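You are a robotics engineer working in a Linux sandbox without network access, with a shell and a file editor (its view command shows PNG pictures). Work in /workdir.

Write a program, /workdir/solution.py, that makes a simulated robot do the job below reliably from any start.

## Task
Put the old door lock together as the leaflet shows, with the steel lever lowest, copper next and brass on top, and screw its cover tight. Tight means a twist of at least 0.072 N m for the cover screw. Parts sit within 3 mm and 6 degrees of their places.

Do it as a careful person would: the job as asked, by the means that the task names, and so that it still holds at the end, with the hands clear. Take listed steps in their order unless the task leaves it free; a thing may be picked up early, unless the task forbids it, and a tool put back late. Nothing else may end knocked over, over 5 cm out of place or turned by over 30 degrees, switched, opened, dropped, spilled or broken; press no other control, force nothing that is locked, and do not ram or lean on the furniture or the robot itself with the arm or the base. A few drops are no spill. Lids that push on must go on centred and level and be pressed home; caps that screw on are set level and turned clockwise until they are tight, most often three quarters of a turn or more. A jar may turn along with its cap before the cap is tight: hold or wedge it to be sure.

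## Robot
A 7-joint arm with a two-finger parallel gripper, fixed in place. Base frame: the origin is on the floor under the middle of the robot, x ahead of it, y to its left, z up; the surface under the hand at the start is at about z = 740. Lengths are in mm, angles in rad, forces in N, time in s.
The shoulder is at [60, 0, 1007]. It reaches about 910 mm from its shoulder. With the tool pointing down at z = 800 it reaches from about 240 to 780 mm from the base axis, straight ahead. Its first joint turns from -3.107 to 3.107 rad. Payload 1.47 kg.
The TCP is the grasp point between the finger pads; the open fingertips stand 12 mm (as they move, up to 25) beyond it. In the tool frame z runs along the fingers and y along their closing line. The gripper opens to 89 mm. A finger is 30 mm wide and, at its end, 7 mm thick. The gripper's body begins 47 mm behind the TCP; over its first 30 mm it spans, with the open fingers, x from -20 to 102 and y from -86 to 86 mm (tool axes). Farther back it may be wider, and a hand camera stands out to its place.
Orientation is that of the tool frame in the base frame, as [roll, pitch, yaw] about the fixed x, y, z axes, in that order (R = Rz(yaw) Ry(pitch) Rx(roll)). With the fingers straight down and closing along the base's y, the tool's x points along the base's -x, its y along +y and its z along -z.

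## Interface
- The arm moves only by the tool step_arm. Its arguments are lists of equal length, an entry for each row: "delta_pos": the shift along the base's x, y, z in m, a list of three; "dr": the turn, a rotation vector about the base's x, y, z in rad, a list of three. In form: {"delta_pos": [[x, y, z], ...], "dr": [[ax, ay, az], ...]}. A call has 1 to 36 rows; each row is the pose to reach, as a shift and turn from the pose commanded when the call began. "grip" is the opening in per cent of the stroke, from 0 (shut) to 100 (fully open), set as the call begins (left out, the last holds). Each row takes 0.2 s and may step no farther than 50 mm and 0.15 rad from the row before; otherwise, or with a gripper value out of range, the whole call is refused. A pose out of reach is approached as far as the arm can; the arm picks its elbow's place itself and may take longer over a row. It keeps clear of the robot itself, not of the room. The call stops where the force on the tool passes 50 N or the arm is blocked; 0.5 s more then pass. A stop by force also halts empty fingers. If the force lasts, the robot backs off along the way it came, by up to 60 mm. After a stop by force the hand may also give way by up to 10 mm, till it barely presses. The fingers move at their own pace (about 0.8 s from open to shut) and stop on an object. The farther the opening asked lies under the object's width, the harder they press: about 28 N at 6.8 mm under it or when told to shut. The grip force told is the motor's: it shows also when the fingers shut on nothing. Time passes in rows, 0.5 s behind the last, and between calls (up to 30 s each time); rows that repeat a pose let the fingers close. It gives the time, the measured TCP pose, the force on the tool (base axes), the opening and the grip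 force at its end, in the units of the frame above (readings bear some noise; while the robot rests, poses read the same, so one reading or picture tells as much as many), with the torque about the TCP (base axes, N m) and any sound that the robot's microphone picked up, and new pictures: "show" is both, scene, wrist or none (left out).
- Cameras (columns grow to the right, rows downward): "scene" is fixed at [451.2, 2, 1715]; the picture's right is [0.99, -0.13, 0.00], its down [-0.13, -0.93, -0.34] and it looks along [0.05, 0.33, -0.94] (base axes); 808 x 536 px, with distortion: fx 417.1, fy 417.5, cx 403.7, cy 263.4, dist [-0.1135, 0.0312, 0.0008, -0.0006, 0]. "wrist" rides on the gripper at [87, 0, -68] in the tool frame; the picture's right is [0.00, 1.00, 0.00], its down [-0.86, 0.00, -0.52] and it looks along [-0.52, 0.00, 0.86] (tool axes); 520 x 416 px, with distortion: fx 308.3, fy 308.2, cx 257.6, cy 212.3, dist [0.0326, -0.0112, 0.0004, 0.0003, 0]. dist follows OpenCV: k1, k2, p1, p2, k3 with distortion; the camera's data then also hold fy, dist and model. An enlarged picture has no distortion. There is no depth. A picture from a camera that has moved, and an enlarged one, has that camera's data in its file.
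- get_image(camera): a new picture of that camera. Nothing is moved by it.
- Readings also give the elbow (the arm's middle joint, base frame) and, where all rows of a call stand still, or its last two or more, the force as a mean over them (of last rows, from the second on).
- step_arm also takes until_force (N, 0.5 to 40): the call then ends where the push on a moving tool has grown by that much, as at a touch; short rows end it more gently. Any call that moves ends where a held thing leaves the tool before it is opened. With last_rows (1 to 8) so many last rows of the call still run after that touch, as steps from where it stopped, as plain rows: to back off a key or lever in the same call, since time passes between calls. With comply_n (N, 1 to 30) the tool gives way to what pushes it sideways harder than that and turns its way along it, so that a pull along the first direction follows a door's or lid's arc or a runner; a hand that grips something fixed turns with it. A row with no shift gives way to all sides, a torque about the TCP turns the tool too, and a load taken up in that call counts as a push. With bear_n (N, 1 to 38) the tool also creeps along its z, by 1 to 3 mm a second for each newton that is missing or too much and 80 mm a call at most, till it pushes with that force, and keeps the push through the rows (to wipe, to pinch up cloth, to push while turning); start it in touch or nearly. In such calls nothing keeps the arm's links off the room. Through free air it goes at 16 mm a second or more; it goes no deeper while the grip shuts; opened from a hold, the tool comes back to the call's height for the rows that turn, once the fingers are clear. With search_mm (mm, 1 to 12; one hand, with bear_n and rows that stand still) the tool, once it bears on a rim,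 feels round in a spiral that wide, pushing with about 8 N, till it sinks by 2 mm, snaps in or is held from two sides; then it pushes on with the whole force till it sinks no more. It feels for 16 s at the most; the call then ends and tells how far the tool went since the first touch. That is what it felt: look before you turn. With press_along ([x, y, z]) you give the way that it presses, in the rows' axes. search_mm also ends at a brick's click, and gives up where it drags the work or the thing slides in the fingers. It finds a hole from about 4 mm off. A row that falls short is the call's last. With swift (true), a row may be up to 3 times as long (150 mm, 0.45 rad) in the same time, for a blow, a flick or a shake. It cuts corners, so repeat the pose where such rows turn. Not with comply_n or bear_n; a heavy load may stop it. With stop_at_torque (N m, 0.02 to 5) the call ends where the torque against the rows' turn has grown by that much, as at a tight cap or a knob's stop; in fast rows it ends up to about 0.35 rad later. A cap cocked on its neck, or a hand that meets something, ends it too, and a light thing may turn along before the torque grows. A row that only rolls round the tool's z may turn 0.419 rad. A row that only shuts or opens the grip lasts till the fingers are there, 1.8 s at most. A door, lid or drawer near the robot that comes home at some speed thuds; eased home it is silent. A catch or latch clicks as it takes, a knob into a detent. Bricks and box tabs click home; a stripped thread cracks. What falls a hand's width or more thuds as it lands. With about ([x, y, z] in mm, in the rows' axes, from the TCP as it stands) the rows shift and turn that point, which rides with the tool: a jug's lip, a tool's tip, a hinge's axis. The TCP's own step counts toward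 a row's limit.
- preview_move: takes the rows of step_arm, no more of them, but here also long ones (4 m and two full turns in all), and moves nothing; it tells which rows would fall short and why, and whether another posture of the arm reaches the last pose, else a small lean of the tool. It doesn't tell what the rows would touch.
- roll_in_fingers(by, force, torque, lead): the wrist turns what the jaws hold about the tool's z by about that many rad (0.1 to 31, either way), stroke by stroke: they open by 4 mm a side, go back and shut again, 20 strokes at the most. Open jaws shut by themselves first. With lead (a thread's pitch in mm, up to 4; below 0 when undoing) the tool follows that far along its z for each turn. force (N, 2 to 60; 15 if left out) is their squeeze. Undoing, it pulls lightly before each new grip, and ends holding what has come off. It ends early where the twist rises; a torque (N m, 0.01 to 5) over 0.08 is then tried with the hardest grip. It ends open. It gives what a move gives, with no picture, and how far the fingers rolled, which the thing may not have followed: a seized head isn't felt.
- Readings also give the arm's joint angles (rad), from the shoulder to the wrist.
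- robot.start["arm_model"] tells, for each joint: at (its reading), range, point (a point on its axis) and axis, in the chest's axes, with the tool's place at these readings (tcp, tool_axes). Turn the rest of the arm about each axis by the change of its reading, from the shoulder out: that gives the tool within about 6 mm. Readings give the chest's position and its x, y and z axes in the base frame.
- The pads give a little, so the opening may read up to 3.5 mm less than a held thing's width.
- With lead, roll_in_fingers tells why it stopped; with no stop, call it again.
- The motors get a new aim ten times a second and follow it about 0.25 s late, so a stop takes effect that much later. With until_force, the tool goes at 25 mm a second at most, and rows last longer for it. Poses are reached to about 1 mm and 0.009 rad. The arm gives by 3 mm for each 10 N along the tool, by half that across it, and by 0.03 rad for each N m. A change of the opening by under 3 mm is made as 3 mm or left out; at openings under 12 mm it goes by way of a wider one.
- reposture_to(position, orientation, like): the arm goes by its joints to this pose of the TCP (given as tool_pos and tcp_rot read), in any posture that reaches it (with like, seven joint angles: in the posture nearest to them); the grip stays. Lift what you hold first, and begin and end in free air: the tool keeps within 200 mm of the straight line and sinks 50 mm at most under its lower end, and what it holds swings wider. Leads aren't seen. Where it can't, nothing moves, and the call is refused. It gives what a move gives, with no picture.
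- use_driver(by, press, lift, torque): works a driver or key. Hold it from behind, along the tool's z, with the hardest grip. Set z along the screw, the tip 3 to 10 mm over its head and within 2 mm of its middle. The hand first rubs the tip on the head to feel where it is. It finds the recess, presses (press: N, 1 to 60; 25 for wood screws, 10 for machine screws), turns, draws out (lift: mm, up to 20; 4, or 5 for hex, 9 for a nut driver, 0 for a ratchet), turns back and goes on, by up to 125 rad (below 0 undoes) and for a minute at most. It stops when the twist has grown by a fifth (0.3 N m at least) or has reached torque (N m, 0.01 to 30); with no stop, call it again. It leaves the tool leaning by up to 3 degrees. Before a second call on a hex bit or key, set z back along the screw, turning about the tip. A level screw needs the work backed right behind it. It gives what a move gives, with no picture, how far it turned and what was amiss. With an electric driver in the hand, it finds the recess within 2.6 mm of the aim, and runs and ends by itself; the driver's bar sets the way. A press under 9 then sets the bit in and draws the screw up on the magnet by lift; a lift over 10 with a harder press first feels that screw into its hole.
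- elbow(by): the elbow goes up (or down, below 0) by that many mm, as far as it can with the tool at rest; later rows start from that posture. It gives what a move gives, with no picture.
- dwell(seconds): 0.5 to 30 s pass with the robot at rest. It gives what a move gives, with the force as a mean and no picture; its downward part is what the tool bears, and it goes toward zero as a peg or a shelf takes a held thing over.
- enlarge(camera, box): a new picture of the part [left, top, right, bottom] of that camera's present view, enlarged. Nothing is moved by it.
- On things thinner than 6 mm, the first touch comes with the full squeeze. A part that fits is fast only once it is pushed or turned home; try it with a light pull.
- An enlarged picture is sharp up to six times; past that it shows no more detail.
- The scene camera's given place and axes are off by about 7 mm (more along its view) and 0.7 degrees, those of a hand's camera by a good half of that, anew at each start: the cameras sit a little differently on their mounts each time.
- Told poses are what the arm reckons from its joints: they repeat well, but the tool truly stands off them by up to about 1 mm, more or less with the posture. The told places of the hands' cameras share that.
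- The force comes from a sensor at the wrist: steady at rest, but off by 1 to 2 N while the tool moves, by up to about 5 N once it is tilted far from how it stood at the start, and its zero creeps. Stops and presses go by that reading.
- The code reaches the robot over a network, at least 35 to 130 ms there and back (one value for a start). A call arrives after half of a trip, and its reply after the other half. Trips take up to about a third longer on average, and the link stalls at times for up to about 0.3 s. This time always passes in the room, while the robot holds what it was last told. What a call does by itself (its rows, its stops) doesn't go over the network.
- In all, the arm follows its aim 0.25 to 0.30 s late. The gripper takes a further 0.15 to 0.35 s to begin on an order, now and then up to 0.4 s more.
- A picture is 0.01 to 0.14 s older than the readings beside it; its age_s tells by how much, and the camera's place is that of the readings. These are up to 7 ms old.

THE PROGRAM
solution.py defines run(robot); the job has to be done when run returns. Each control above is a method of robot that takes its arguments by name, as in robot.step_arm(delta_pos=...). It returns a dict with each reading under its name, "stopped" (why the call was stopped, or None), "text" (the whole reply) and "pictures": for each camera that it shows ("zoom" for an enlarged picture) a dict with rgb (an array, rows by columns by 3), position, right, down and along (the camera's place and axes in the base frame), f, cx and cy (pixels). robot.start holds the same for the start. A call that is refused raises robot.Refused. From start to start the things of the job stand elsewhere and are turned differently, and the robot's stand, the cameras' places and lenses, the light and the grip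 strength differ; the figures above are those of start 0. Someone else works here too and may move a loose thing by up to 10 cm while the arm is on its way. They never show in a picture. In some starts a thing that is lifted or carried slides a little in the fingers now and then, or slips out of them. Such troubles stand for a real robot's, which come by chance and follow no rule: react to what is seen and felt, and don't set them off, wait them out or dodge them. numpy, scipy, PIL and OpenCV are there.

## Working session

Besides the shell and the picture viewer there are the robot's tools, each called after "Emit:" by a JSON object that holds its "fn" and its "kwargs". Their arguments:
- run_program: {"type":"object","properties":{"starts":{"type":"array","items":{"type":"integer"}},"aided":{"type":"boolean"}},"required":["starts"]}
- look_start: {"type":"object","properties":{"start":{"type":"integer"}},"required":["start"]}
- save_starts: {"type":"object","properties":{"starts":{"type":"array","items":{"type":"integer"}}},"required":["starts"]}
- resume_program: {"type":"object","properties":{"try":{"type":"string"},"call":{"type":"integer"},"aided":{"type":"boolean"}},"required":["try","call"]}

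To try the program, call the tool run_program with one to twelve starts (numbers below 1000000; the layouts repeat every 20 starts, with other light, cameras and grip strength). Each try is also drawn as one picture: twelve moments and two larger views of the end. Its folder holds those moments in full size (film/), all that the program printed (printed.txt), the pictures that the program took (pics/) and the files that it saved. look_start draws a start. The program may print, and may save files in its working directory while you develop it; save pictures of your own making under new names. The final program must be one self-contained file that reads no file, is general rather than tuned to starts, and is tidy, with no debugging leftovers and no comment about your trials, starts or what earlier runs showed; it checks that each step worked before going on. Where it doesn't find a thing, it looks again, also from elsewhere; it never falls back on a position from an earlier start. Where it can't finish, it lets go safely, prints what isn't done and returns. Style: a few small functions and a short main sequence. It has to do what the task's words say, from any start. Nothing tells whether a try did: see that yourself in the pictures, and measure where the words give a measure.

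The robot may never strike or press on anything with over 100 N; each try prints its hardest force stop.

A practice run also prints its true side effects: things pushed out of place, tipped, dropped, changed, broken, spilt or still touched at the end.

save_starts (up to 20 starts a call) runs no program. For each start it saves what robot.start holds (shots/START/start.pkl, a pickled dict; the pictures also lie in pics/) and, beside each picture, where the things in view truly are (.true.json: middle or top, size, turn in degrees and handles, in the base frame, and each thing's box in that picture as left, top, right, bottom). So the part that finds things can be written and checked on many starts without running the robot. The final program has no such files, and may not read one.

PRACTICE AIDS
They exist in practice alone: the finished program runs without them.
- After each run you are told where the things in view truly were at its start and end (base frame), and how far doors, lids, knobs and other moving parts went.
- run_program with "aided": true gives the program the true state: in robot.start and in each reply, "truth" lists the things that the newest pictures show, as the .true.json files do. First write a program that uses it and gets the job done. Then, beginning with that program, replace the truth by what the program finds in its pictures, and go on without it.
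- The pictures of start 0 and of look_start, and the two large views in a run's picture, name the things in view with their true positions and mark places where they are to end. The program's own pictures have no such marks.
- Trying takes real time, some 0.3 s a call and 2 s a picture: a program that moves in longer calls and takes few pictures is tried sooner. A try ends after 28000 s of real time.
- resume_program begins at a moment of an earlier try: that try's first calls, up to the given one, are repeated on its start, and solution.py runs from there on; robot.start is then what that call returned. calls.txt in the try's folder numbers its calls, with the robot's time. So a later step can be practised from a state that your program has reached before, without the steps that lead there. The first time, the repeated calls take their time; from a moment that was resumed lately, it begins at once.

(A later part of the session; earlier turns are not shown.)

```bash
cd /workdir; wc -l src/*.py; cat src/d_job.py
```

```text
  279 src/a_shapes.py
  154 src/b_vision.py
  180 src/c_arm.py
  755 src/d_job.py
   89 src/debug.py
   35 src/drop.py
   64 src/exp1.py
   32 src/exp2.py
   19 src/exp3.py
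   37 src/flip.py
   44 src/trial.py
 1688 total


# ---------------------------------------------------------------- the things on the bench

PLAY = 9      # how much wider than a thing the fingers open where there is room
DETOUR = 100  # the cost of first laying a thing elsewhere, against 1 for each degree that the hand leans
LEANS = np.arange(-66, 67, 3)
LEANING = [DOWN @ pose(0, 0, 0, 0, lean, 0) for lean in LEANS]

# A way to take a thing: a turn that leaves it as it is, the tool's pose in its frame, its width
# between the pads, the play on top of that, and whether it can be worked with.
Hold = namedtuple('Hold', 'turn tool width play works')


@dataclass
class Grip:
    """How a thing is held for work."""
    tips: tuple     # where on the thing the fingertips go
    heading: float  # the camera's side, in the thing's frame
    width: float
    pitches: tuple = (0,)
    rolls: tuple = (0,)

    def tool(self, pitch, roll):
        """The tool's pose in the thing's frame; a leaning hand stands higher, for its fingers' corners."""
        lift = np.abs(np.sin(np.radians([pitch, roll]))) @ [15, self.width / 2 + 11]
        return (hand_pose(self.tips + lift * UP, self.heading) @ pose(0, 0, 0, roll, 0, 0)
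                @ pose(0, 0, 0, 0, pitch, 0) @ pose(0, 0, -fingertips(self.width)))


@dataclass
class Pinch:
    """Two faces by which a thing can be lifted and turned over, however it lies."""
    middle: tuple
    axis: np.ndarray
    width: float
    sink: float  # how far the fingers reach down past the middle
    cost: float = 0

    def tool(self, up, side, pitch):
        """The tool's pose in the thing's frame, for the direction that is up in that frame."""
        frame, corner = pose(*self.middle), 1 if pitch >= 0 else -1
        across = side * unit(np.cross(up, self.axis))
        frame[:3, :3] = np.c_[across, side * self.axis, np.cross(across, side * self.axis)]
        return (frame @ pose(-corner * max(0, 15 - abs(pitch) / 3), 0, self.sink, 0, pitch, 0)
                @ pose(15 * corner, 0, -fingertips(self.width)))


@dataclass(eq=False)
class Thing:
    name: str
    shape: Shape
    grip: Grip = None
    base: 'Thing' = None     # what it goes into
    seat: tuple = None       # its place there
    hover: float = 20        # the height over its seat from which it is let down
    slack: float = 2.5       # the height over its seat at which it may be let go
    symmetry: int = 1
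    pinches: list = ()
    sides: list = (pose(),)  # how it can lie on a flat top, the best way first
    level: float = 0         # the height over the bench at which it is first looked for
    in_rack: tuple = None
    pose: np.ndarray = None
    home: np.ndarray = None
    last_seen: tuple = (0, -140)
    failed: list = field(default_factory=list)

    def points(self):
        return self.shape.at(self.pose)

    def turns(self):
        """The turns about its z that leave it as it is."""
        return [spin(k * 360 / self.symmetry) for k in range(self.symmetry)]

    def resting(self):
        return [self.shape.centred(T) for T in self.sides]

    def sits(self, place, shift=2.5, turn=5):
        off = norm(apply(self.pose, self.shape.middle) - apply(place, self.shape.middle))
        return off < shift and any(norm(turn_of(inv(place) @ self.pose @ S)) < turn for S in self.turns())

    def grips(self):
        """The holds to work with, each after its cost."""
        grip = self.grip
        return [(abs(pitch - grip.pitches[0]) + abs(roll) + 10 * (PLAY - play),
                 Hold(turn, grip.tool(pitch, roll), grip.width, play, True))
                for turn, pitch, roll, play in product(self.turns(), grip.pitches, grip.rolls, (PLAY, 5))]

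    def release(self, tool, width):
        """The best way to lay it on the origin from a hold: the cost, where it is let go and where it then lies."""
        shape, boxes = self.shape, hand_boxes(width + 5)
        poses = np.array(LEANING) @ inv(tool)
        ups = poses[:, 2, :3]
        rests = shape.settled(ups)
        falls = np.maximum((ups @ shape.hull.T).min(1) + poses[:, 2, 3] - [deepest(T, boxes) for T in LEANING], 0)
        off = np.min([[angle_between(rests, (side @ turn)[2, :3]) for side in self.sides] for turn in self.turns()], 0)
        wrong = np.interp(off[0], [20, 90, 180], [0, 330, 440]) + 250 * bool(self.in_rack) + 1000 * (off.min(0) > 25)
        wrong = maximum_filter1d(wrong, 9)
        costs = wrong + 1.4 * angle_between(ups, rests) + 5 * falls + 0.3 * abs(LEANS)
        k = costs.argmin()
        loose = spin(-bearing(shape.toppled(poses[k])[:3, 0])) @ poses[k]
        rest = shape.toppled(loose) if wrong[k] else self.resting()[0]
        return costs[k], raised(shape.set_down(loose), falls[k]), rest


def rolled(shape, *angles):
    """How a shape comes to rest when it is rolled about its x."""
    return [shape.toppled(pose(0, 0, 0, angle, 0, 0)) for angle in angles]


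def tipped(shape, *angles):
    """How a shape comes to rest when it is turned about its z and tipped over."""
    return [shape.toppled(pose(0, 0, 0, 0, 90, 0) @ spin(angle)) for angle in angles]


def across(height, angles, *measures):
    """Pinches across the z axis of a thing."""
    return [Pinch((0, 0, height), spin(angle)[:3, 1], *measures) for angle in angles]


def lever(case, name, belly, gate, height):
    shape, waist = lever_shape(belly, gate), 6 - belly / 2
    return Thing(f'{name} lever', shape, Grip((-25, waist, -1.5), 180, 12 + belly),
                 case, (*PIVOT_AT, height), hover=23 - height, slack=2, level=14, sides=rolled(shape, 0, 180),
                 pinches=[Pinch((-56, 0, 1.5), Y, 24, 3), Pinch((-25, waist, 1.5), Y, 12 + belly, 3),
                          Pinch((-3, 0, 1.5), Y, 23, 3), Pinch((-30, 0, 1.5), X, 80, 3)])


def lock_parts(case):
    """The parts in the leaflet's order."""
    hub = Thing('hub', HUB, Grip((0, 2, 5), 90, 22, range(0, 21, 5)), case, (*HUB_AT, 0), hover=22, symmetry=2,
                sides=rolled(HUB, 0, 180) + tipped(HUB, 0, 27, -27),
                pinches=[Pinch((0, 0, 9.4), X, 22, 8), Pinch((0, 0, 9.4), UP, 18.8, 8),
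                         Pinch((0, 0, 9.8), Y, 39, 10, 30), *across(9.8, (27, -27), 37.5, 10, 120)])
    dead_bolt = Thing('dead bolt', DEAD_BOLT, Grip((3, 0, -1), 180, 20), case, (-20.5, -16, 0), hover=24,
                      sides=rolled(DEAD_BOLT, 0, 180, 90, -90),
                      pinches=[Pinch((-46, 0, 7), Y, 25.7, 6), Pinch((-46, 0, 7), UP, 14.3, 8),
                               Pinch((-48.5, 0, 10.5), X, 33.9, 3), Pinch((-10, 0, 1.5), Y, 20, 3),
                               Pinch((48, 0, 1.5), Y, 20, 3, 80)])
    latch = Thing('latch bolt', LATCH, Grip((11, 0, 2), 180, 6), case, (-46.5, 30, 0), hover=24, slack=8.5,
                  sides=rolled(LATCH, 0, 180, 90, -90),
                  pinches=[Pinch((-19, 0, 7), Y, 18, 6), Pinch((-19, 0, 7), UP, 14.5, 7), Pinch((12, 0, 4), Y, 6, 3),
                           *(Pinch((39.2, y, z), X, 5.5, 3.5) for y, z in ((8, 6), (-8, 6), (0, 12)))])
    cover = Thing('cover', COVER, Grip((0, -4.5, 5), 180, 7), case, (0, 0, 16.5), hover=13,
                  pinches=[Pinch((0, -4.5, 9), Y, 7, 4)])
    return [
        hub, dead_bolt, latch, lever(case, 'steel', 13.6, 6.9, 3), lever(case, 'copper', 14.7, 7.7, 6),
        lever(case, 'brass', 16, 8.4, 9), cover,
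        Thing('screw', SCREW, Grip((0, 0, 13), 150, 8.6), cover, (*SCREW_AT, -8), hover=18, symmetry=8,
              in_rack=(-80, 0, 16), sides=tipped(SCREW, 0) + rolled(SCREW, 0, 180),
              pinches=across(18, range(0, 180, 45), 8.6, 4) + across(7, range(0, 180, 45), 5, 3)),
        Thing('rose', ROSE, Grip((0, 6, -1), 90, 46, range(0, 21, 5)), cover, (*HUB_AT, 3.2), symmetry=12,
              sides=rolled(ROSE, 0, 180), pinches=[Pinch((0, 0, 4), Y, 46, 5)]),
        Thing('key', KEY, Grip((0, 0, 48), 180, 4), cover, (*KEY_AT, -16), hover=26,
              in_rack=(-15, 0, 4), sides=tipped(KEY, -90, 90, 0, 180),
              pinches=[Pinch((0, 0, 53.5), X, 28, 2.5), Pinch((0, 0, 55), Y, 4, 10), Pinch((0, 0, 35), Y, 6, 4)]),
        Thing('knob', KNOB, Grip((0, 0, 50), 90, 50.4), cover, (*HUB_AT, -13.3), hover=35, symmetry=4,
              in_rack=(65, 0, 4), sides=tipped(KNOB, 0, 22, 45, 68) + rolled(KNOB, 180),
              pinches=across(59, range(0, 180, 15), 50.4, 14) + across(36, (0, 45), 17.8, 6))]


def metal(picture, T):
    """What a lever at T is made of, by its colour."""
    face = np.mgrid[-36:-8:2, -8:9:2, 3:4].reshape(3, -1).T
    red, green, blue = np.median(picture.sample(picture.rgb, apply(T, face))[0], axis=0) + 1
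    return 'steel' if blue > 0.6 * red else 'brass' if green > 0.6 * red else 'copper'


def best(fits):
    return max(fits, key=lambda found: found[1])


def cheapest(options, extra):
    """The best of (cost, option) pairs, with an extra cost that is worked out only where it may matter."""
    least, chosen = np.inf, None
    for cost, option in sorted(options, key=lambda pair: pair[0]):
        if cost < least and (cost := cost + extra(option)) < least:
            least, chosen = cost, option
    return least, chosen


# ---------------------------------------------------------------- finding and carrying them

SPOTS = (-210, 130), (-210, -70), (0, -140), (240, -90), (240, 130), (20, 90)  # looked at, about the case
OVERVIEW = 300  # the camera's height over them
ATTEMPTS = 8
BENCH = range(-280, 281, 20), range(-140, 181, 20)  # where, about the case, things may be laid
FALLEN = ((0,), (14,), (28,), (42,), (18, 0, 18, 0), (18, 0, -18, 0), (24, 0, 34, 0), (24, 0, -34, 0),
          (20, 28, 0, 0), (20, -28, 0, 0))  # the levels and tilts at which a lost thing is looked for


class Bench:
    def __init__(self, robot):
        self.hand, self.table, self.load, self.held = Hand(robot), 740, None, None
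        self.case, self.leaflet = Thing('case', CASE), Thing('leaflet', LEAFLET)
        self.rack, self.tray, self.rails = Thing('rack', RACK), Thing('tray', TRAY), Thing('rails', RAILS)
        self.driver = Thing('screwdriver', DRIVER, Grip((148, 0, -13), 180, 32, (60, 55), (0, 8, -8)),
                            sides=[pose(0, 0, 7.5, 0, -2.7, 0)], pinches=[Pinch((150, 0, 0), Y, 32, 10)])
        self.parts = lock_parts(self.case)
        self.screw, self.twist = next(part for part in self.parts if part.shape is SCREW), 0
        self.todo, self.distances = list(self.parts), cycle((250, 220, 280))
        self.first_views, self.news = [], []
        self.things = [self.case, self.leaflet, self.rack, self.tray, self.rails, self.driver, *self.parts]

    def known(self, but):
        return [thing for thing in self.things if thing.pose is not None and thing is not but]

    def others(self, but):
        return [(thing.shape, thing.pose) for thing in self.known(but)]

    def obstacles(self, but):
        points = np.concatenate([thing.points() for thing in self.known(but)])
        return points[points[:, 2] > self.table + 2]

    def sight(self, thing, T, sigma, pictures=None, **options):
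        """Where a thing expected at T is seen, past the others and the fingers, and how well it fits."""
        pictures = pictures or [self.hand.look(thing.shape.at(T), 3 + 2 * max(sigma[:3]))]
        return locate(pictures, thing.shape, T, sigma, self.others(thing) + self.hand.fingers(), **options)

    def travel(self, goal):
        """Up, across and down, no higher than the hand and its load need to clear all that is known."""
        hand, points = self.hand, self.obstacles(self.load)
        bodies = [(np.eye(4), hand_boxes(hand.width))]
        if self.load:
            bodies.append((self.held, [self.load.shape.bounds]))

        def way_at(height, pace):
            return [raised(T, max(0, *(height - bottom(T @ body, boxes) for body, boxes in bodies)))
                    for T in [hand.pose] + path(hand.pose, goal, pace)]
        for height in self.table + np.arange(45, 300, 10):
            if not any(clash(T @ body, boxes, points, 5) for T in way_at(height, 12) for body, boxes in bodies):
                break
        way = way_at(height, 30)
        hand.run_along(path(hand.pose, way[0], 15) + way + path(way[-1], goal, 15))

    def find_case(self):
        """Looks down at the bench, first ahead and then to the sides, until the case shows."""
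        hand, side = self.hand, bearing(self.hand.pose[:3, 3])
        for aside in 0, 35, -35, 70, -70, 15, -15, 105, -105:
            spot = spin(side + aside) @ pose(560, 0, self.table + FLOOR)
            T = hand.viewpoint(spot[:3, 3], 420)
            if aside == 0:
                hand.reposture(T)
            hand.go(T)
            picture, sigma = hand.look([spot[:3, 3]]), np.array([80, 100, 0.1, 0.1, 0.1, 1e3])
            score, x = guesses(picture, CASE, spot, spot, sigma, (), 1)[0][0]
            if score > 0.1:
                T = spot @ pose(*x)
                close = [hand.look(CASE.at(T), 25)]
                T, fit = best(self.sight(self.case, raised(T, z) @ spin(turn), [4, 4, 3, 0.3, 0.3, 1.5], close)
                              for z in (-8, 0, 8) for turn in (0, 180))
                if fit > 0.45:
                    return T
        raise Trouble('the case was not found')

    def calibrate(self, rough):
        """Finds how the camera sits on the hand, from turns of the wrist over the case and a touch of its floor."""
        hand, views = self.hand, []
        side, over = bearing(rough[:3, 0]), apply(rough, (-10, -10, 80))
        for heading, height in (90, 70), (90, 0), (-10, 0), (190, 0):
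            hand.go(hand_pose(over + height * UP, side + heading))
            close = [hand.look(CASE.at(rough), 15)]
            T, _ = best(self.sight(self.case, raised(rough, z), [6, 6, 3, 0.5, 0.5, 1], close) for z in (-8, -4, 0, 4, 8))
            T, fit = self.sight(self.case, T, [1, 1, 1, 0.5, 0.5, 0.5], close)
            if fit > 0.4:
                views.append((close[0].camera, T))
                rough = raised(rough, (T - rough)[2, 3])
        if len(views) < 3:
            raise Trouble('the case could not be measured')
        marks, sigma = CASE.points[::200], np.r_[5, 5, 5, 0.5, 0.5, 0.5, 10, 10, 10, 0.5, 0.5, 2]

        def misses(x):
            seen = [apply(camera @ pose(*x[:6]) @ inv(camera) @ T, marks) for camera, T in views]
            return np.r_[x / sigma, np.ravel(seen - apply(rough @ pose(*x[6:]), marks))]
        x = least_squares(misses, np.zeros(12)).x
        case = rough @ pose(*x[6:])
        floor = hand_pose(apply(case, (-12, -14, 0)) + fingertips(14) * UP, side + 180)
        hand.grip(14)
        hand.go(raised(floor, 30))
        error = hand.lower(floor, beyond=15)
        hand.rise(40)
        if abs(error) > 12:
            raise Trouble('the floor of the case was not felt where it was seen')
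< truncated lines 297-438 >
...t)

    def search(self, thing):
        """Looks for a missing thing: where the bench has changed, and failing that all over it."""
        thing.pose, least = self.standing(thing) if thing.in_rack else None, 0.38
        try:
            for place in self.changes(thing) if thing.pose is None else ():
                T, fit = self.trace(thing, place)
                if fit > least:
                    thing.pose, least = T, fit
                if fit > 0.5:
                    break
        finally:
            self.news = []
        if thing.pose is None:
            self.survey([thing], next(self.distances))
        if thing.pose is None:
            raise Trouble('it was not found')

    def hindrance(self, T, width, points, top=0):
        """The cost of having the hand at T: for its wrist's roll, and for coming near the top or the points."""
        if not self.hand.reaches(T):
            return np.inf
        boxes = hand_boxes(width)
        return (abs(wrist_roll(T)) / 30 + 200 * max(0, self.table + top - deepest(T, boxes))
                + np.log1p([clash(T, boxes, points, margin) for margin in (0.5, 2, 6)]) @ [200, 30, 10])

    def stowing(self, thing, tool, width, points):
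        """The cost of standing a thing in the rack from a hold."""
        if not thing.in_rack:
            return np.inf
        T = self.rack.pose @ pose(*thing.in_rack) @ tool
        return 2 * norm(lean_of(T)) + self.hindrance(raised(T, 2), width + 5, points, RACK.high[2])

    def detours(self, thing, T, points):
        """The holds that only serve to lift a thing from T, each after a cost that counts how it can then be laid."""
        holds = []
        for pinch, turn, side, pitch in product(thing.pinches, thing.turns(), (1, -1), range(-36, 64, 9)):
            up, width = (T @ turn)[2, :3], pinch.width
            slant, tool = abs(90 - angle_between(up, pinch.axis)), pinch.tool(up, side, pitch)
            if slant < 40 and not clash(tool, hand_boxes(width + 2), thing.shape.points, 0):
                laying = min(thing.release(tool, width)[0], self.stowing(thing, tool, width, points))
                cost = DETOUR + pinch.cost + abs(pitch) + slant + laying
                holds += [(cost + 10 * (PLAY - play), Hold(turn, tool, width, play, False)) for play in (PLAY, 5)]
        return holds

    def choose(self, thing, T, holds, points):
        """The plainest of the holds on a thing at T, clear of the points and unlike those that failed; and its cost."""
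        def extra(hold):
            tool = T @ hold.turn @ hold.tool
            again = sum(norm((B - tool)[:3, 3]) + norm(turn_of(inv(B) @ tool)) < 15 for B in thing.failed)
            return 150 * again + self.hindrance(tool, hold.width + hold.play, points)
        return cheapest(holds, extra)

    def plan(self, thing):
        T, points = thing.pose, self.obstacles(thing)
        cost, hold = self.choose(thing, T, thing.grips(), points)
        if cost > DETOUR:
            cost, hold = self.choose(thing, T, thing.grips() + self.detours(thing, T, points), points)
        if hold is None:
            self.lose(thing)
            raise Trouble('it is out of reach')
        return hold

    def pick(self, thing):
        """Takes the thing up and returns how it is held."""
        hand = self.hand
        if thing.pose is None:
            self.search(thing)
        hold = self.plan(thing)
        T = thing.pose = thing.pose @ hold.turn
        closing = (T @ hold.tool)[:3, 1]
        up = unit(UP - closing * closing[2])
        clear = thing.points()[:, 2].max() - bottom(T @ hold.tool, hand_boxes(hold.width))
        hand.grip(hold.width + hold.play)
        self.travel(pose(*up * (clear + 31)) @ T @ hold.tool)
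        for doubt in 3, 1:
            tip = doubt * ('lever' in thing.name)
            T, fit = self.sight(thing, T, [doubt, doubt, 0.5 + tip / 3, tip, tip + 0.2, doubt])
            if fit < 0.4:
                self.lose(thing)
                raise Trouble('it was no longer where it had been seen')
            hand.go(pose(*up * (clear + 7)) @ T @ hold.tool, pace=10)
        down = hand.lower(T @ hold.tool, beyond=0 if hold.works else 1, up=up) < 3.5
        if down:
            hand.grip(0)
        if not down or abs(hand.width - hold.width) > 3.5:
            thing.failed.append(T @ hold.tool)
            self.lose(thing)
            raise Trouble('the fingers did not shut on it' if down else 'something was in the way of the fingers')
        self.load, self.held, thing.pose = thing, inv(hand.pose) @ T, T
        if thing.home is None:
            thing.home = T
        if not hand.rise(40):
            raise Trouble(hand.reply['stopped'])
        self.measure()
        return hold

    def measure(self, *more):
        """Measures how the load sits in the fingers, in a new picture and any more; returns the new one."""
        hand, thing = self.hand, self.load
        if hand.width < 1.5:
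            raise Trouble('it is not in the fingers')
        frame = hand.pose @ pose(0, 0, fingertips(hand.width) - 3)
        pictures = [hand.look(thing.shape.at(hand.pose @ self.held), 10), *more]

        def near(T, sigma=(1, 0.8, 0.5, 0.7, 1.2, 1.2)):
            return self.sight(thing, T, sigma, pictures, frame=frame)
        T, fit = near(hand.pose @ self.held)
        for _ in range(3):
            slid = best(near(near(T, sigma)[0]) for sigma in ([4, 1, 4, 1, 6, 2], [2, 3, 3, 6, 2, 2]))
            if slid[1] < 1.12 * fit:
                break
            T, fit = slid
        if fit > 0.35:
            self.held = inv(hand.pose) @ T
        thing.pose = hand.pose @ self.held
        return pictures[0]

    def aim(self, base):
        """Measures the load and what it goes into from one place, so that the camera's errors cancel."""
        picture = self.hand.look(base.points(), 12)
        T, fit = self.sight(base, base.pose, [0.7, 0.7, 0.4, 0.1, 0.1, 0.3], [picture, self.measure(picture)])
        return T if fit > 0.35 else base.pose

    def put(self, base, seat, slack):
        """Lets the load down into its seat on the base, feeling for the way in where it is stopped, and lets go."""
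        hand, thing = self.hand, self.load
        self.travel(raised(base.pose @ seat, thing.hover) @ inv(self.held))
        for _ in range(3):
            place = self.aim(base) @ seat
            goal = place @ inv(self.held)
            hand.settle(raised(goal, thing.hover - 3))
            if hand.lower(goal, beyond=3) > slack:
                hand.follow([hand.pose] * 10, bear_n=5, search_mm=2, press_along=(-UP).tolist())
            if (hand.pose - goal)[2, 3] < slack:
                self.let_go()
                return place
            hand.go(raised(goal, thing.hover), pace=8)
        raise Trouble('it does not go in')

    def let_go(self):
        """Opens the fingers a little and draws them up."""
        if self.load:
            self.load.pose, self.load = self.hand.pose @ self.held, None
        self.hand.grip(self.hand.width + 5)
        self.hand.rise(35)

    def check(self, thing, place, **tolerances):
        """Makes sure that the thing is seen in its place, if need be from elsewhere."""
        for doubt in 1, 3:
            T, fit = self.sight(thing, place, doubt * np.array([1, 1, 1, 1, 1, 2]))
            thing.pose = T if fit > 0.35 else thing.pose
            if fit > 0.35 and thing.sits(place, **tolerances):
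                return
            self.travel(self.hand.viewpoint(apply(place, thing.shape.middle), 220))
        raise Trouble('it is not seen in its place')

    def free_place(self, loose, rest):
        """A place near the load's home with room to let it go, to let it lie and to take it anew."""
        thing, points, others = self.load, self.obstacles(self.load), self.others(self.load)
        holds = thing.grips() if rest[2, 2] > 0.9 else self.detours(thing, rest, points)
        least = min((cost for cost, _ in holds), default=0)
        holds = [(cost - least, hold) for cost, hold in holds if cost < least + 45]

        def crowding(place):
            T = place @ rest
            cost = self.hindrance(place @ loose @ inv(self.held), self.hand.width + 5, points)
            cost += 100 * np.log1p(clash(T, [thing.shape.bounds], points, 10) + sum(
                clash(at, [other.bounds], apply(T, thing.shape.hull), 10) for other, at in others))
            return cost + (min(self.choose(thing, T, holds, points)[0], 300) if cost < 200 else 300)
        home = apply(thing.home, thing.shape.middle)[:2]
        spots = [home, *(apply(self.case.pose, (x, y, 0))[:2] for x, y in product(*BENCH))]
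        places = [(0.5 * norm(spot - home) + 0.4 * abs(turn), pose(*spot, self.table, 0, 0, bearing(thing.home[:3, 0]) + turn))
                  for spot in spots for turn in range(-180, 180, 20)]
        return cheapest(places, crowding)[1]

    def lay(self):
        """Lays the load back: into the rack, or on the bench and as upright as the hand can turn it."""
        hand, thing = self.hand, self.load
        cost, loose, rest = thing.release(inv(self.held), hand.width)
        if self.stowing(thing, inv(self.held), hand.width, self.obstacles(thing)) < cost:
            thing.pose = self.put(self.rack, pose(*thing.in_rack), slack=5.5)
            return
        place = self.free_place(loose, rest)
        goal = place @ loose @ inv(self.held)
        self.travel(raised(goal, 15))
        hand.lower(goal, beyond=4)
        self.let_go()
        thing.pose = thing.home = place @ rest
        if angle_between(loose[2, :3], UP) > 15:
            self.lose(thing)

    def recover(self):
        """After a mishap: lays back what the hand still holds, and draws it clear."""
        hand, thing = self.hand, self.load
        if thing and hand.holds():
            with suppress(Trouble):
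                return self.lay()
            if hand.holds():
                hand.lower(raised(hand.pose, self.table + 20 - hand.pose[2, 3]))
        self.let_go()
        if thing:
            self.lose(thing)

    def unwind(self):
        """Brings the arm high over the case and into its plain posture."""
        T = self.hand.viewpoint(self.case.pose[:3, 3], 450)
        with suppress(Trouble):
            self.travel(T)
        if self.hand.pose[2, 3] > self.table + 280:
            self.hand.reposture(T)

    def take(self, thing):
        """Takes the thing in its working grip; one that lies badly for that is first turned over or laid elsewhere."""
        for _ in range(4):
            if self.pick(thing).works:
                return
            self.lay()
        raise Trouble('it does not come to lie so that it can be taken')

    def persist(self, step, thing):
        """Does a step, and after a mishap does it anew."""
        for attempt in range(ATTEMPTS):
            try:
                if attempt:
                    self.unwind()
                return step(self, thing)
            except (Trouble, self.hand.robot.Refused) as trouble:
                print(f'Mishap with the {thing.name}: {trouble}')
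                self.recover()
        raise Trouble(f'the {thing.name} could not be handled')


# ---------------------------------------------------------------- the job

SEATED, PITCH = -12.3, 0.7  # the screw's tip under the cover once its head is down, and its thread
TIGHT = 0.17                # N m; well over the 0.072 asked, for the wrist's sensor is noisy


def fit(bench, part):
    """Puts a part into its seat, unless it was lost and has fallen in."""
    place, missing = part.base.pose @ pose(*part.seat), part.pose is None
    if missing:
        bench.search(part)
    if not (missing and part.sits(place)):
        bench.take(part)
        place = bench.put(part.base, pose(*part.seat), part.slack)
    bench.check(part, place)
    part.pose = part.base.pose @ pose(*part.seat)


def run_down(bench, screw):
    """Turns the screw in with the fingers, in short strokes that keep clear of the cover's rib."""
    hand, cover, stroke = bench.hand, screw.base, 68
    goal = cover.pose @ hand_pose((*SCREW_AT, 3.2 + fingertips(18)), 150 + stroke / 2)
    hand.grip(18)
    bench.travel(raised(goal, 20))
    screw.pose, _ = bench.sight(screw, screw.pose, [0.5, 0.5, 0, 0, 0, 0])
    goal[:2, 3] = screw.pose[:2, 3]
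    hand.settle(raised(goal, 12))
    touch = hand.lower(goal, beyond=3)
    if touch > 3:
        raise Trouble('the fingers do not get down beside it')
    hand.settle(raised(goal, touch + 0.5))
    for _ in range(int(((screw.pose - cover.pose)[2, 3] - SEATED) / PITCH * 360 / stroke)):
        hand.grip(6)
        turned = hand.turn(stroke) and hand.width > 7
        hand.grip(13)
        if not turned or not hand.turn(-stroke):
            break
    hand.rise(20)
    bench.check(screw, cover.pose @ pose(*SCREW_AT, SEATED), shift=1.5, turn=180)


def sweep(bench, screw):
    """Sets the screwdriver on the screw and turns it as far as the arm can; returns the twist that it held."""
    hand, heading = bench.hand, bearing(screw.pose[:3, 3]) + 152

    def over(T):
        return pose(*apply(T, (0, 0, 20))) @ spin(heading - 180) @ pose(0, 0, 0, 0, -90, 0) @ inv(bench.held)

    def twist(angle):
        tip = hand.pose[:3, :3] @ bench.held[:3, 3]
        if not hand.turn(angle, bear_n=8, press_along=(-UP).tolist(), about=tip.tolist()):
            raise Trouble(hand.reply['stopped'])
        return hand.reply['moment'][2] - zero
    bench.travel(raised(over(screw.pose), 16))
    hand.lift_elbow()
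    for height in 8, 5:
        goal = over(bench.aim(screw))
        hand.settle(raised(goal, height))
    zero, held = hand.reply['moment'][2], 0
    hand.lower(goal, beyond=5)
    for _ in range(17):
        if held < TIGHT and twist(6) > TIGHT:
            held = (twist(0) + twist(0)) / 2
    hand.rise(12)
    hand.go(raised(goal, 12))
    return held


def tighten(bench, driver):
    """Tightens the screw with the screwdriver and lays that back."""
    bench.take(driver)
    for _ in range(8):
        if bench.twist < TIGHT:
            bench.twist = sweep(bench, bench.screw)
    if bench.twist < TIGHT:
        raise Trouble('the screw does not get tight')
    bench.lay()
    bench.check(driver, driver.home, shift=25, turn=180)


def run(robot):
    bench = Bench(robot)
    try:
        bench.calibrate(bench.find_case())
        bench.find_leaflet()
        bench.take_stock()
        for part in bench.parts:
            bench.persist(fit, part)
            if part is bench.screw:
                bench.persist(run_down, part)
                bench.persist(tighten, bench.driver)
            bench.todo.remove(part)
        print(f'The lock is put together; its screw held {bench.twist:.2f} N m.')
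    except (Trouble, robot.Refused) as trouble:
        print(f'Not done: {", ".join(part.name for part in bench.todo)}; {trouble}')
        bench.recover()
    bench.hand.rise(120)
```

```bash
cd /workdir; cat src/c_arm.py
```

```text
# ---------------------------------------------------------------- the hand

DOWN = pose(0, 0, 0, 180, 0, 0)
STROKE = 89.0


class Trouble(Exception):
    """A step did not work."""


def hand_pose(point, heading, lean=(0, 0, 0)):
    """The tool pointing down with its camera toward heading, then leant by a level rotation vector."""
    return pose(*point, *lean) @ spin(heading) @ DOWN


def lean_of(T):
    return swing(-UP, T[:3, 2])


def heading_of(T):
    return bearing((pose(0, 0, 0, *-lean_of(T)) @ T)[:3, 0])


def wrist_roll(T):
    """The camera's side, counted from the side away from the robot; the wrist cannot pass 180."""
    return wrap(heading_of(T) - bearing(T[:3, 3]))


def path(start, goal, pace):
    """Poses pace mm apart on a straight line, with the wrist turning the way that its joint allows."""
    shift, lean = (goal - start)[:3, 3], lean_of(goal) - lean_of(start)
    roll = wrist_roll(goal) - wrist_roll(start) + wrap(bearing(goal[:3, 3]) - bearing(start[:3, 3]))
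    count = int(max(norm(shift) / pace, (abs(roll) + norm(lean)) / 7)) + 1
    return [hand_pose(start[:3, 3] + share * shift, heading_of(start) + share * roll, lean_of(start) + share * lean)
            for share in np.linspace(0, 1, count + 1)[1:]]


def fingertips(width):
    """How far the fingertips stand beyond the TCP; they swing on 60 mm links."""
    return np.sqrt(60 ** 2 - (width / 2 - 7) ** 2) - 35.1


def hand_boxes(width):
    """The room that fingers, links, body, camera and wrist take, as pairs of corners in the tool's frame."""
    gap, tip = width / 2, fingertips(width)
    right = np.array([[(-15, gap, tip - 41), (15, gap + 7, tip)], [(-8, gap, tip - 41), (8, gap + 14.5, tip - 7)],
                      [(-20, 0, -77), (20, max(65, gap + 42), tip - 45)], [(-20, 0, -77), (102, 25, -47)],
                      [(-45, 0, -200), (102, 50, -77)], [(-60, 0, -310), (60, 60, -200)]])
    return np.sort(np.stack([right, right * [1, -1, 1]], 1).reshape(-1, 2, 3), axis=1)


def clash(T, boxes, points, margin):
    """How many of the points lie in or near boxes carried at T."""
    points, boxes = apply(inv(T), points), np.add(boxes, [[-margin], [margin]])
    points = points[((points > boxes[:, 0].min(0)) & (points < boxes[:, 1].max(0))).all(1)]
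    return ((points > boxes[:, :1]) & (points < boxes[:, 1:])).all(2).sum()


def bottom(T, boxes):
    """The height of the lowest corner of boxes carried at T."""
    return T[2, 3] + (np.array(boxes) * T[2, :3]).min(1).sum(1).min()


def deepest(T, boxes):
    """The highest top that the hand can be over at T: its fingers may press on it a little, the rest keeps off."""
    return min(bottom(T, boxes[:4]) + 3, bottom(T, boxes[4:]) - 5)


class Hand:
    def __init__(self, robot):
        self.robot, self.mount = robot, np.eye(4)
        self.read(robot.start)
        start = Picture(robot.start['pictures']['wrist'], self.mount)
        self.told_camera, self.lens = inv(self.pose) @ start.camera, start.lens
        self.size = np.array(start.rgb.shape[1::-1])
        self.shoulder = np.add(robot.start['chest position'], robot.start['arm_model']['point'][1])

    def read(self, reply):
        """Takes in a reply; tells whether its call ran to the end."""
        self.reply, self.width = reply, reply['width']
        self.pose = pose(*reply['tool_pos'], *Rotation.from_euler('xyz', reply['tcp_rot']).as_rotvec(degrees=True))
        return not reply['stopped']

    def reaches(self, T):
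        wrist = apply(inv(T), self.shoulder) + [0, 0, 247]
        return (norm(wrist) > 270 and np.hypot(norm(wrist[:2]) - 76, wrist[2]) < 638
                and abs(wrist_roll(T)) < 160 and norm(lean_of(T)) < 75)

    def reposture(self, T):
        """Goes to a pose in free air, with the arm in its plain posture."""
        plain = [np.radians(bearing(T[:3, 3])), -0.3, 0, 2, 0, 1, 0]
        angles = Rotation.from_matrix(T[:3, :3]).as_euler('xyz')
        self.read(self.robot.reposture_to(position=T[:3, 3].tolist(), orientation=angles.tolist(), like=plain))

    def follow(self, poses, **options):
        """Runs through poses as seen from the measured one; tells whether nothing stopped the hand."""
        origin = self.pose
        for k in range(0, len(poses), 30):
            rows = poses[k:k + 30]
            shifts = [((T - origin)[:3, 3] / 1000).tolist() for T in rows]
            turns = [np.radians(turn_of(T @ inv(origin))).tolist() for T in rows]
            if not self.read(self.robot.step_arm(delta_pos=shifts, dr=turns, **options)):
                return False
            origin = rows[-1]
        return True

    def run_along(self, poses):
        if not self.follow(poses + poses[-1:] * 2):
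            raise Trouble(self.reply['stopped'])
        if norm((self.pose - poses[-1])[:3, 3]) + norm(turn_of(inv(self.pose) @ poses[-1])) > 10:
            raise Trouble('the arm fell short')

    def go(self, goal, pace=30):
        self.run_along(path(self.pose, goal, pace))

    def rise(self, height):
        goal = raised(self.pose, height)
        return self.follow(path(self.pose, goal, 8) + [goal] * 2)

    def settle(self, goal):
        """Goes to a pose and corrects what the readings show to be left over."""
        for _ in range(5):
            self.go(goal, pace=10)
            left = inv(goal) @ self.pose
            if norm(left[:2, 3]) < 0.2 and abs(left[2, 3]) < 0.4 and norm(turn_of(left)) < 0.2:
                break

    def lower(self, goal, beyond=0, up=UP):
        """Comes down the line through goal till it touches, at most so far beyond; returns the way left to goal."""
        start = (self.pose - goal)[:3, 3] @ up
        for height in np.linspace(start, -beyond, int(abs(start + beyond) / 9) + 2)[1:]:
            if not self.follow(path(self.pose, pose(*height * up) @ goal, 2), until_force=4):
                break
        return (self.pose - goal)[:3, 3] @ up

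    def turn(self, angle, **options):
        """Turns clockwise, as seen from above; tells whether nothing stopped the hand."""
        shares = np.r_[np.linspace(0, 1, int(abs(angle) / 8.55) + 2)[1:], 1]
        turns = np.outer(shares, -UP * np.radians(angle))
        return self.read(self.robot.step_arm(delta_pos=(0 * turns).tolist(), dr=turns.tolist(), **options))

    def lift_elbow(self):
        """Brings the elbow up and away from the robot's body, with the tool at rest."""
        for _ in range(8):
            height = self.reply['elbow'][2]
            self.read(self.robot.elbow(by=100))
            if self.reply['elbow'][2] < height + 1:
                break

    def grip(self, width):
        if abs(min(width, STROKE) - self.width) > 3:
            self.follow([self.pose] * 3, grip=float(min(width / STROKE * 100, 100)))

    def holds(self):
        """Whether something is between the fingers once they are at rest."""
        self.follow([self.pose] * 5)
        return self.width > 1.5

    def fingers(self):
        return [(FINGER, self.pose @ spin(side) @ pose(0, self.width / 2, fingertips(self.width), 0, 180, 0))
                for side in (0, 180)]

    def look(self, points, margin=np.inf):
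        """A picture that frames the points with margin mm about them, as far as the camera's view goes."""
        seen = apply(inv(self.pose @ self.told_camera @ self.mount), points)
        depth = np.maximum(seen[:, 2:], 20)
        pixels = np.clip((seen / depth @ self.lens.T)[:, :2], 0, self.size)
        span = np.ptp(pixels, axis=0) + 2 * margin * self.lens[0, 0] / depth.mean()
        half = self.size * np.clip((span / self.size).max(), 1 / 6, 1) / 2
        middle = np.clip((pixels.min(0) + pixels.max(0)) / 2, half, self.size - half)
        reply = self.robot.enlarge(camera='wrist', box=[int(v) for v in (*middle - half, *middle + half)])
        return Picture(reply['pictures']['zoom'], self.mount)

    def viewpoint(self, target, distance):
        """The pose that has the camera straight over the target, with the fingers out of the way."""
        T = hand_pose((0, 0, 0), bearing(target)) @ pose(0, 0, 0, 0, 24, 0)
        T[:3, 3] = target + distance * UP - T[:3, :3] @ self.told_camera[:3, 3]
        return T
```

```bash
cd /workdir; sed -n 290,445p src/d_job.py
```

```text
        spot = self.case.pose @ pose(*place, -FLOOR)
        self.travel(self.hand.viewpoint(spot[:3, 3], distance))
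        self.hand.grip(STROKE)
        return self.hand.look([spot[:3, 3]], margin), spot

    def find_leaflet(self):
        """The leaflet leans behind the case, where the hand has to keep clear of it."""
        for distance in 420, 500:
            picture, spot = self.look_over((0, 170), distance)
            foot = spot @ pose(0, 35)
            T, fit = self.sight(self.leaflet, foot, [70, 25, 0.1, 0, 0, 7], [picture], frame=foot)
            if fit > 0.3:
                self.leaflet.pose = T
                break

    def shown(self, thing, T, picture):
        """The share of a thing at T that the picture would show, times how likely it is to be there at all.

        A thing that is laid out lies by itself; one that has fallen rests on something, where the bench has changed.
        """
        shape, others = thing.shape, self.others(thing)
        if self.news:
            under = np.concatenate([shape.at(raised(T, -depth)) for depth in (3, 6, 9)])
            rests = under[:, 2].min() < self.table or any(
                other.holds(apply(inv(place), under)).any() for other, place in others)
            likely = rests * min(1, 0.3 + 0.85 * max(view.sample(news, shape.at(T)).mean() for view, news in self.news))
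        else:
            likely = not any(clash(place, [other.bounds], apply(T, [shape.middle]), 0) for other, place in others)
        return likely * len(picture.outline(shape, T, others)) / len(shape.outline(T, picture.camera[:3, 3]))

    def match(self, thing, tries, sigma, pictures):
        """The pose near one of the tries that the pictures bear out best, with what is hidden counting against it."""
        def near(T, sigma):
            T, fit = self.sight(thing, T, sigma, pictures, wary=True)
            if 'lever' in thing.name and len(pictures) == 1 and not thing.name.startswith(metal(*pictures, T)):
                return T, 0.0
            return T, fit * np.mean([self.shown(thing, T, picture) for picture in pictures])
        found = best(near(T, sigma) for T in tries)
        return best([found, near(found[0], np.minimum(sigma, 2))])

    def candidates(self, thing, picture, spot, ways, doubt):
        """Rough poses near a spot, the likeliest first, for a thing that lies in one of some ways, or end for end."""
        rough, sigma = [], np.r_[doubt, 0.1, 0.1, 0.1, 1e3]
        for way in ways:
            for score, x in guesses(picture, thing.shape, spot, spot @ way, sigma, (), 4 if self.news else 8)[0]:
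                tries = [spot @ pose(*x) @ spin(turn) @ way for turn in (0, 180)]
                if score > 0.16 and (shown := self.shown(thing, tries[0], picture)) > 0.65:
                    rough.append((score * shown, tries))
        return [tries for _, tries in sorted(rough, key=lambda guess: -guess[0])]

    def survey(self, wanted, distance):
        """Looks over the bench until the wanted things are clearly seen where they are laid out."""
        fits = dict.fromkeys(wanted, 0.45)
        for place in SPOTS:
            missing = sorted((thing for thing in fits if fits[thing] < 0.6), key=lambda thing: -thing.shape.radius)
            if not missing:
                break
            picture, spot = self.look_over(place, distance)
            for thing in missing:
                ways = [raised(thing.resting()[0], level) for level in {thing.level, 0}]
                for tries in self.candidates(thing, picture, spot, ways, (75, 60))[:6]:
                    close = [self.hand.look(thing.shape.at(tries[0]), 15)]
                    T, fit = self.match(thing, tries, [2.5, 2.5, 1, 0.5, 0.5, 3], close)
                    if fit > fits[thing]:
                        thing.pose, fits[thing] = T, fit
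                    if fit > 0.6:
                        break

    def take_stock(self):
        """Finds the things where they are laid out; the rack has the knob at its end away from the case."""
        rack, wanted = self.rack, [self.tray, self.rack, self.driver, *self.parts]
        self.first_views = [self.look_over(place, OVERVIEW)[0] for place in SPOTS]
        for distance in OVERVIEW, 240, 360:
            if rack.pose is None:
                self.survey([thing for thing in wanted if thing.pose is None and not thing.in_rack], distance)
        if rack.pose is None:
            raise Trouble('the rack was not found')
        if rack.pose[:3, 0] @ (rack.pose - self.case.pose)[:3, 3] < 0:
            rack.pose = rack.pose @ spin(180)
        self.rails.pose = self.tray.pose
        for part in self.parts:
            if part.in_rack:
                part.pose = rack.pose @ pose(*part.in_rack)

    def lose(self, thing):
        """Notes that a thing is not where it was."""
        thing.pose, thing.last_seen = None, apply(inv(self.case.pose) @ thing.pose, thing.shape.middle)[:2]

    def standing(self, thing):
        """The pose of a thing from the rack, if it is seen to stand there or in its seat."""
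        for place in self.rack.pose @ pose(*thing.in_rack), thing.base.pose @ pose(*thing.seat):
            self.travel(raised(place @ thing.grip.tool(0, 0), 50))
            T, fit = self.sight(thing, place, [1, 1, 3, 1, 1, 3])
            if fit > 0.45:
                return T

    def changes(self, thing):
        """The places about the case where something new shows, with those near the thing's last one first."""
        grid = np.mgrid[-320:341:4, -190:201:4, -6:-5].T[0]
        for place, earlier in zip(SPOTS, self.first_views):
            view, _ = self.look_over(place, OVERVIEW)
            self.news.append((view, view.news(earlier, self.others(thing) + self.hand.fingers())))
        seen = np.max([view.sample(news, apply(self.case.pose, grid)) for view, news in self.news], axis=0)
        seen = cv2.GaussianBlur(seen, (0, 0), 1 + thing.shape.radius / 10)
        seen /= 1 + norm(grid[..., :2] - thing.last_seen, axis=2) / 80
        peaks = (seen == cv2.dilate(seen, np.ones((15, 15)))) & (seen > 0.02)
        return grid[peaks][np.argsort(-seen[peaks])][:4, :2]

    def trace(self, thing, place):
        """The best pose for a thing that may have fallen near a place, and how well it fits."""
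        doubt = 8 + thing.shape.radius / 4
        picture, spot = self.look_over(place, next(self.distances), thing.shape.radius + 2 * doubt)
        ways = [pose(0, 0, *level) @ side for level, side in product(FALLEN, thing.resting())]
        tries = sum(self.candidates(thing, picture, spot, ways, (doubt, doubt))[:12], [])
        T, fit = self.match(thing, tries or [spot @ ways[0]], [6, 6, 5, 4, 4, 5], [picture])
        return self.inspect(thing, T, tries) if fit > 0.27 else (T, 0)

    def inspect(self, thing, T, rivals):
        """A pose near T or its rivals, and its fit, seen from two sides; flat on the bench unless they show otherwise."""
        middle, pictures, sides = apply(T, thing.shape.middle), [], thing.resting()
        lengthwise = spin(bearing(T[:3, np.argmax(thing.shape.high - thing.shape.low)]))
        for side in -60, 60:
            self.travel(self.hand.viewpoint(middle + side * lengthwise[:3, 1], 200))
            pictures.append(self.hand.look([middle], thing.shape.radius + 20))
        T, _ = self.match(thing, [T, *rivals], [8, 8, 4, 4, 4, 5], pictures)
        tilts = np.array([(0, 0, 0), (0, 7, 0), (0, -7, 0), (0, 14, 0), (0, -14, 0), (10, 0, 0), (-10, 0, 0)])
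        for step, turns in (7, 2 * tilts), (4, [(0, 0, 0), (0, 0, 180)]), (3.5, tilts):
            now = max(sides, key=lambda side: side[2, :3] @ T[2, :3])
            tries = [raised(T @ inv(now), z) @ pose(0, 0, 0, *turn) @ side
                     for z, turn, side in product((0, -step, step), turns, sides if len(turns) == 2 else [now])]
            T, fit = self.match(thing, tries, [8, 8, 4, 4, 4, 5], pictures)
        spot = pose(*apply(T, thing.shape.middle)[:2], self.table)
        flat, flat_fit = self.match(thing, [spot @ side for side in sides], [8, 8, 0.7, 0, 0, 1e3], pictures)
        if thing is self.driver:
            T = T @ pose(0, 0, 0, bearing([T[2, 2], -T[2, 1]]), 0, 0)
        return flat if flat_fit > 0.87 * fit else T, max(fit, flat_fit)

    def search(self, thing):
        """Looks for a missing thing: where the bench has changed, and failing that all over it."""
        thing.pose, least = self.standing(thing) if thing.in_rack else None, 0.38
        try:
            for place in self.changes(thing) if thing.pose is None else ():
                T, fit = self.trace(thing, place)
                if fit > least:
                    thing.pose, least = T, fit
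                if fit > 0.5:
                    break
        finally:
            self.news = []
        if thing.pose is None:
            self.survey([thing], next(self.distances))
        if thing.pose is None:
            raise Trouble('it was not found')

    def hindrance(self, T, width, points, top=0):
        """The cost of having the hand at T: for its wrist's roll, and for coming near the top or the points."""
```

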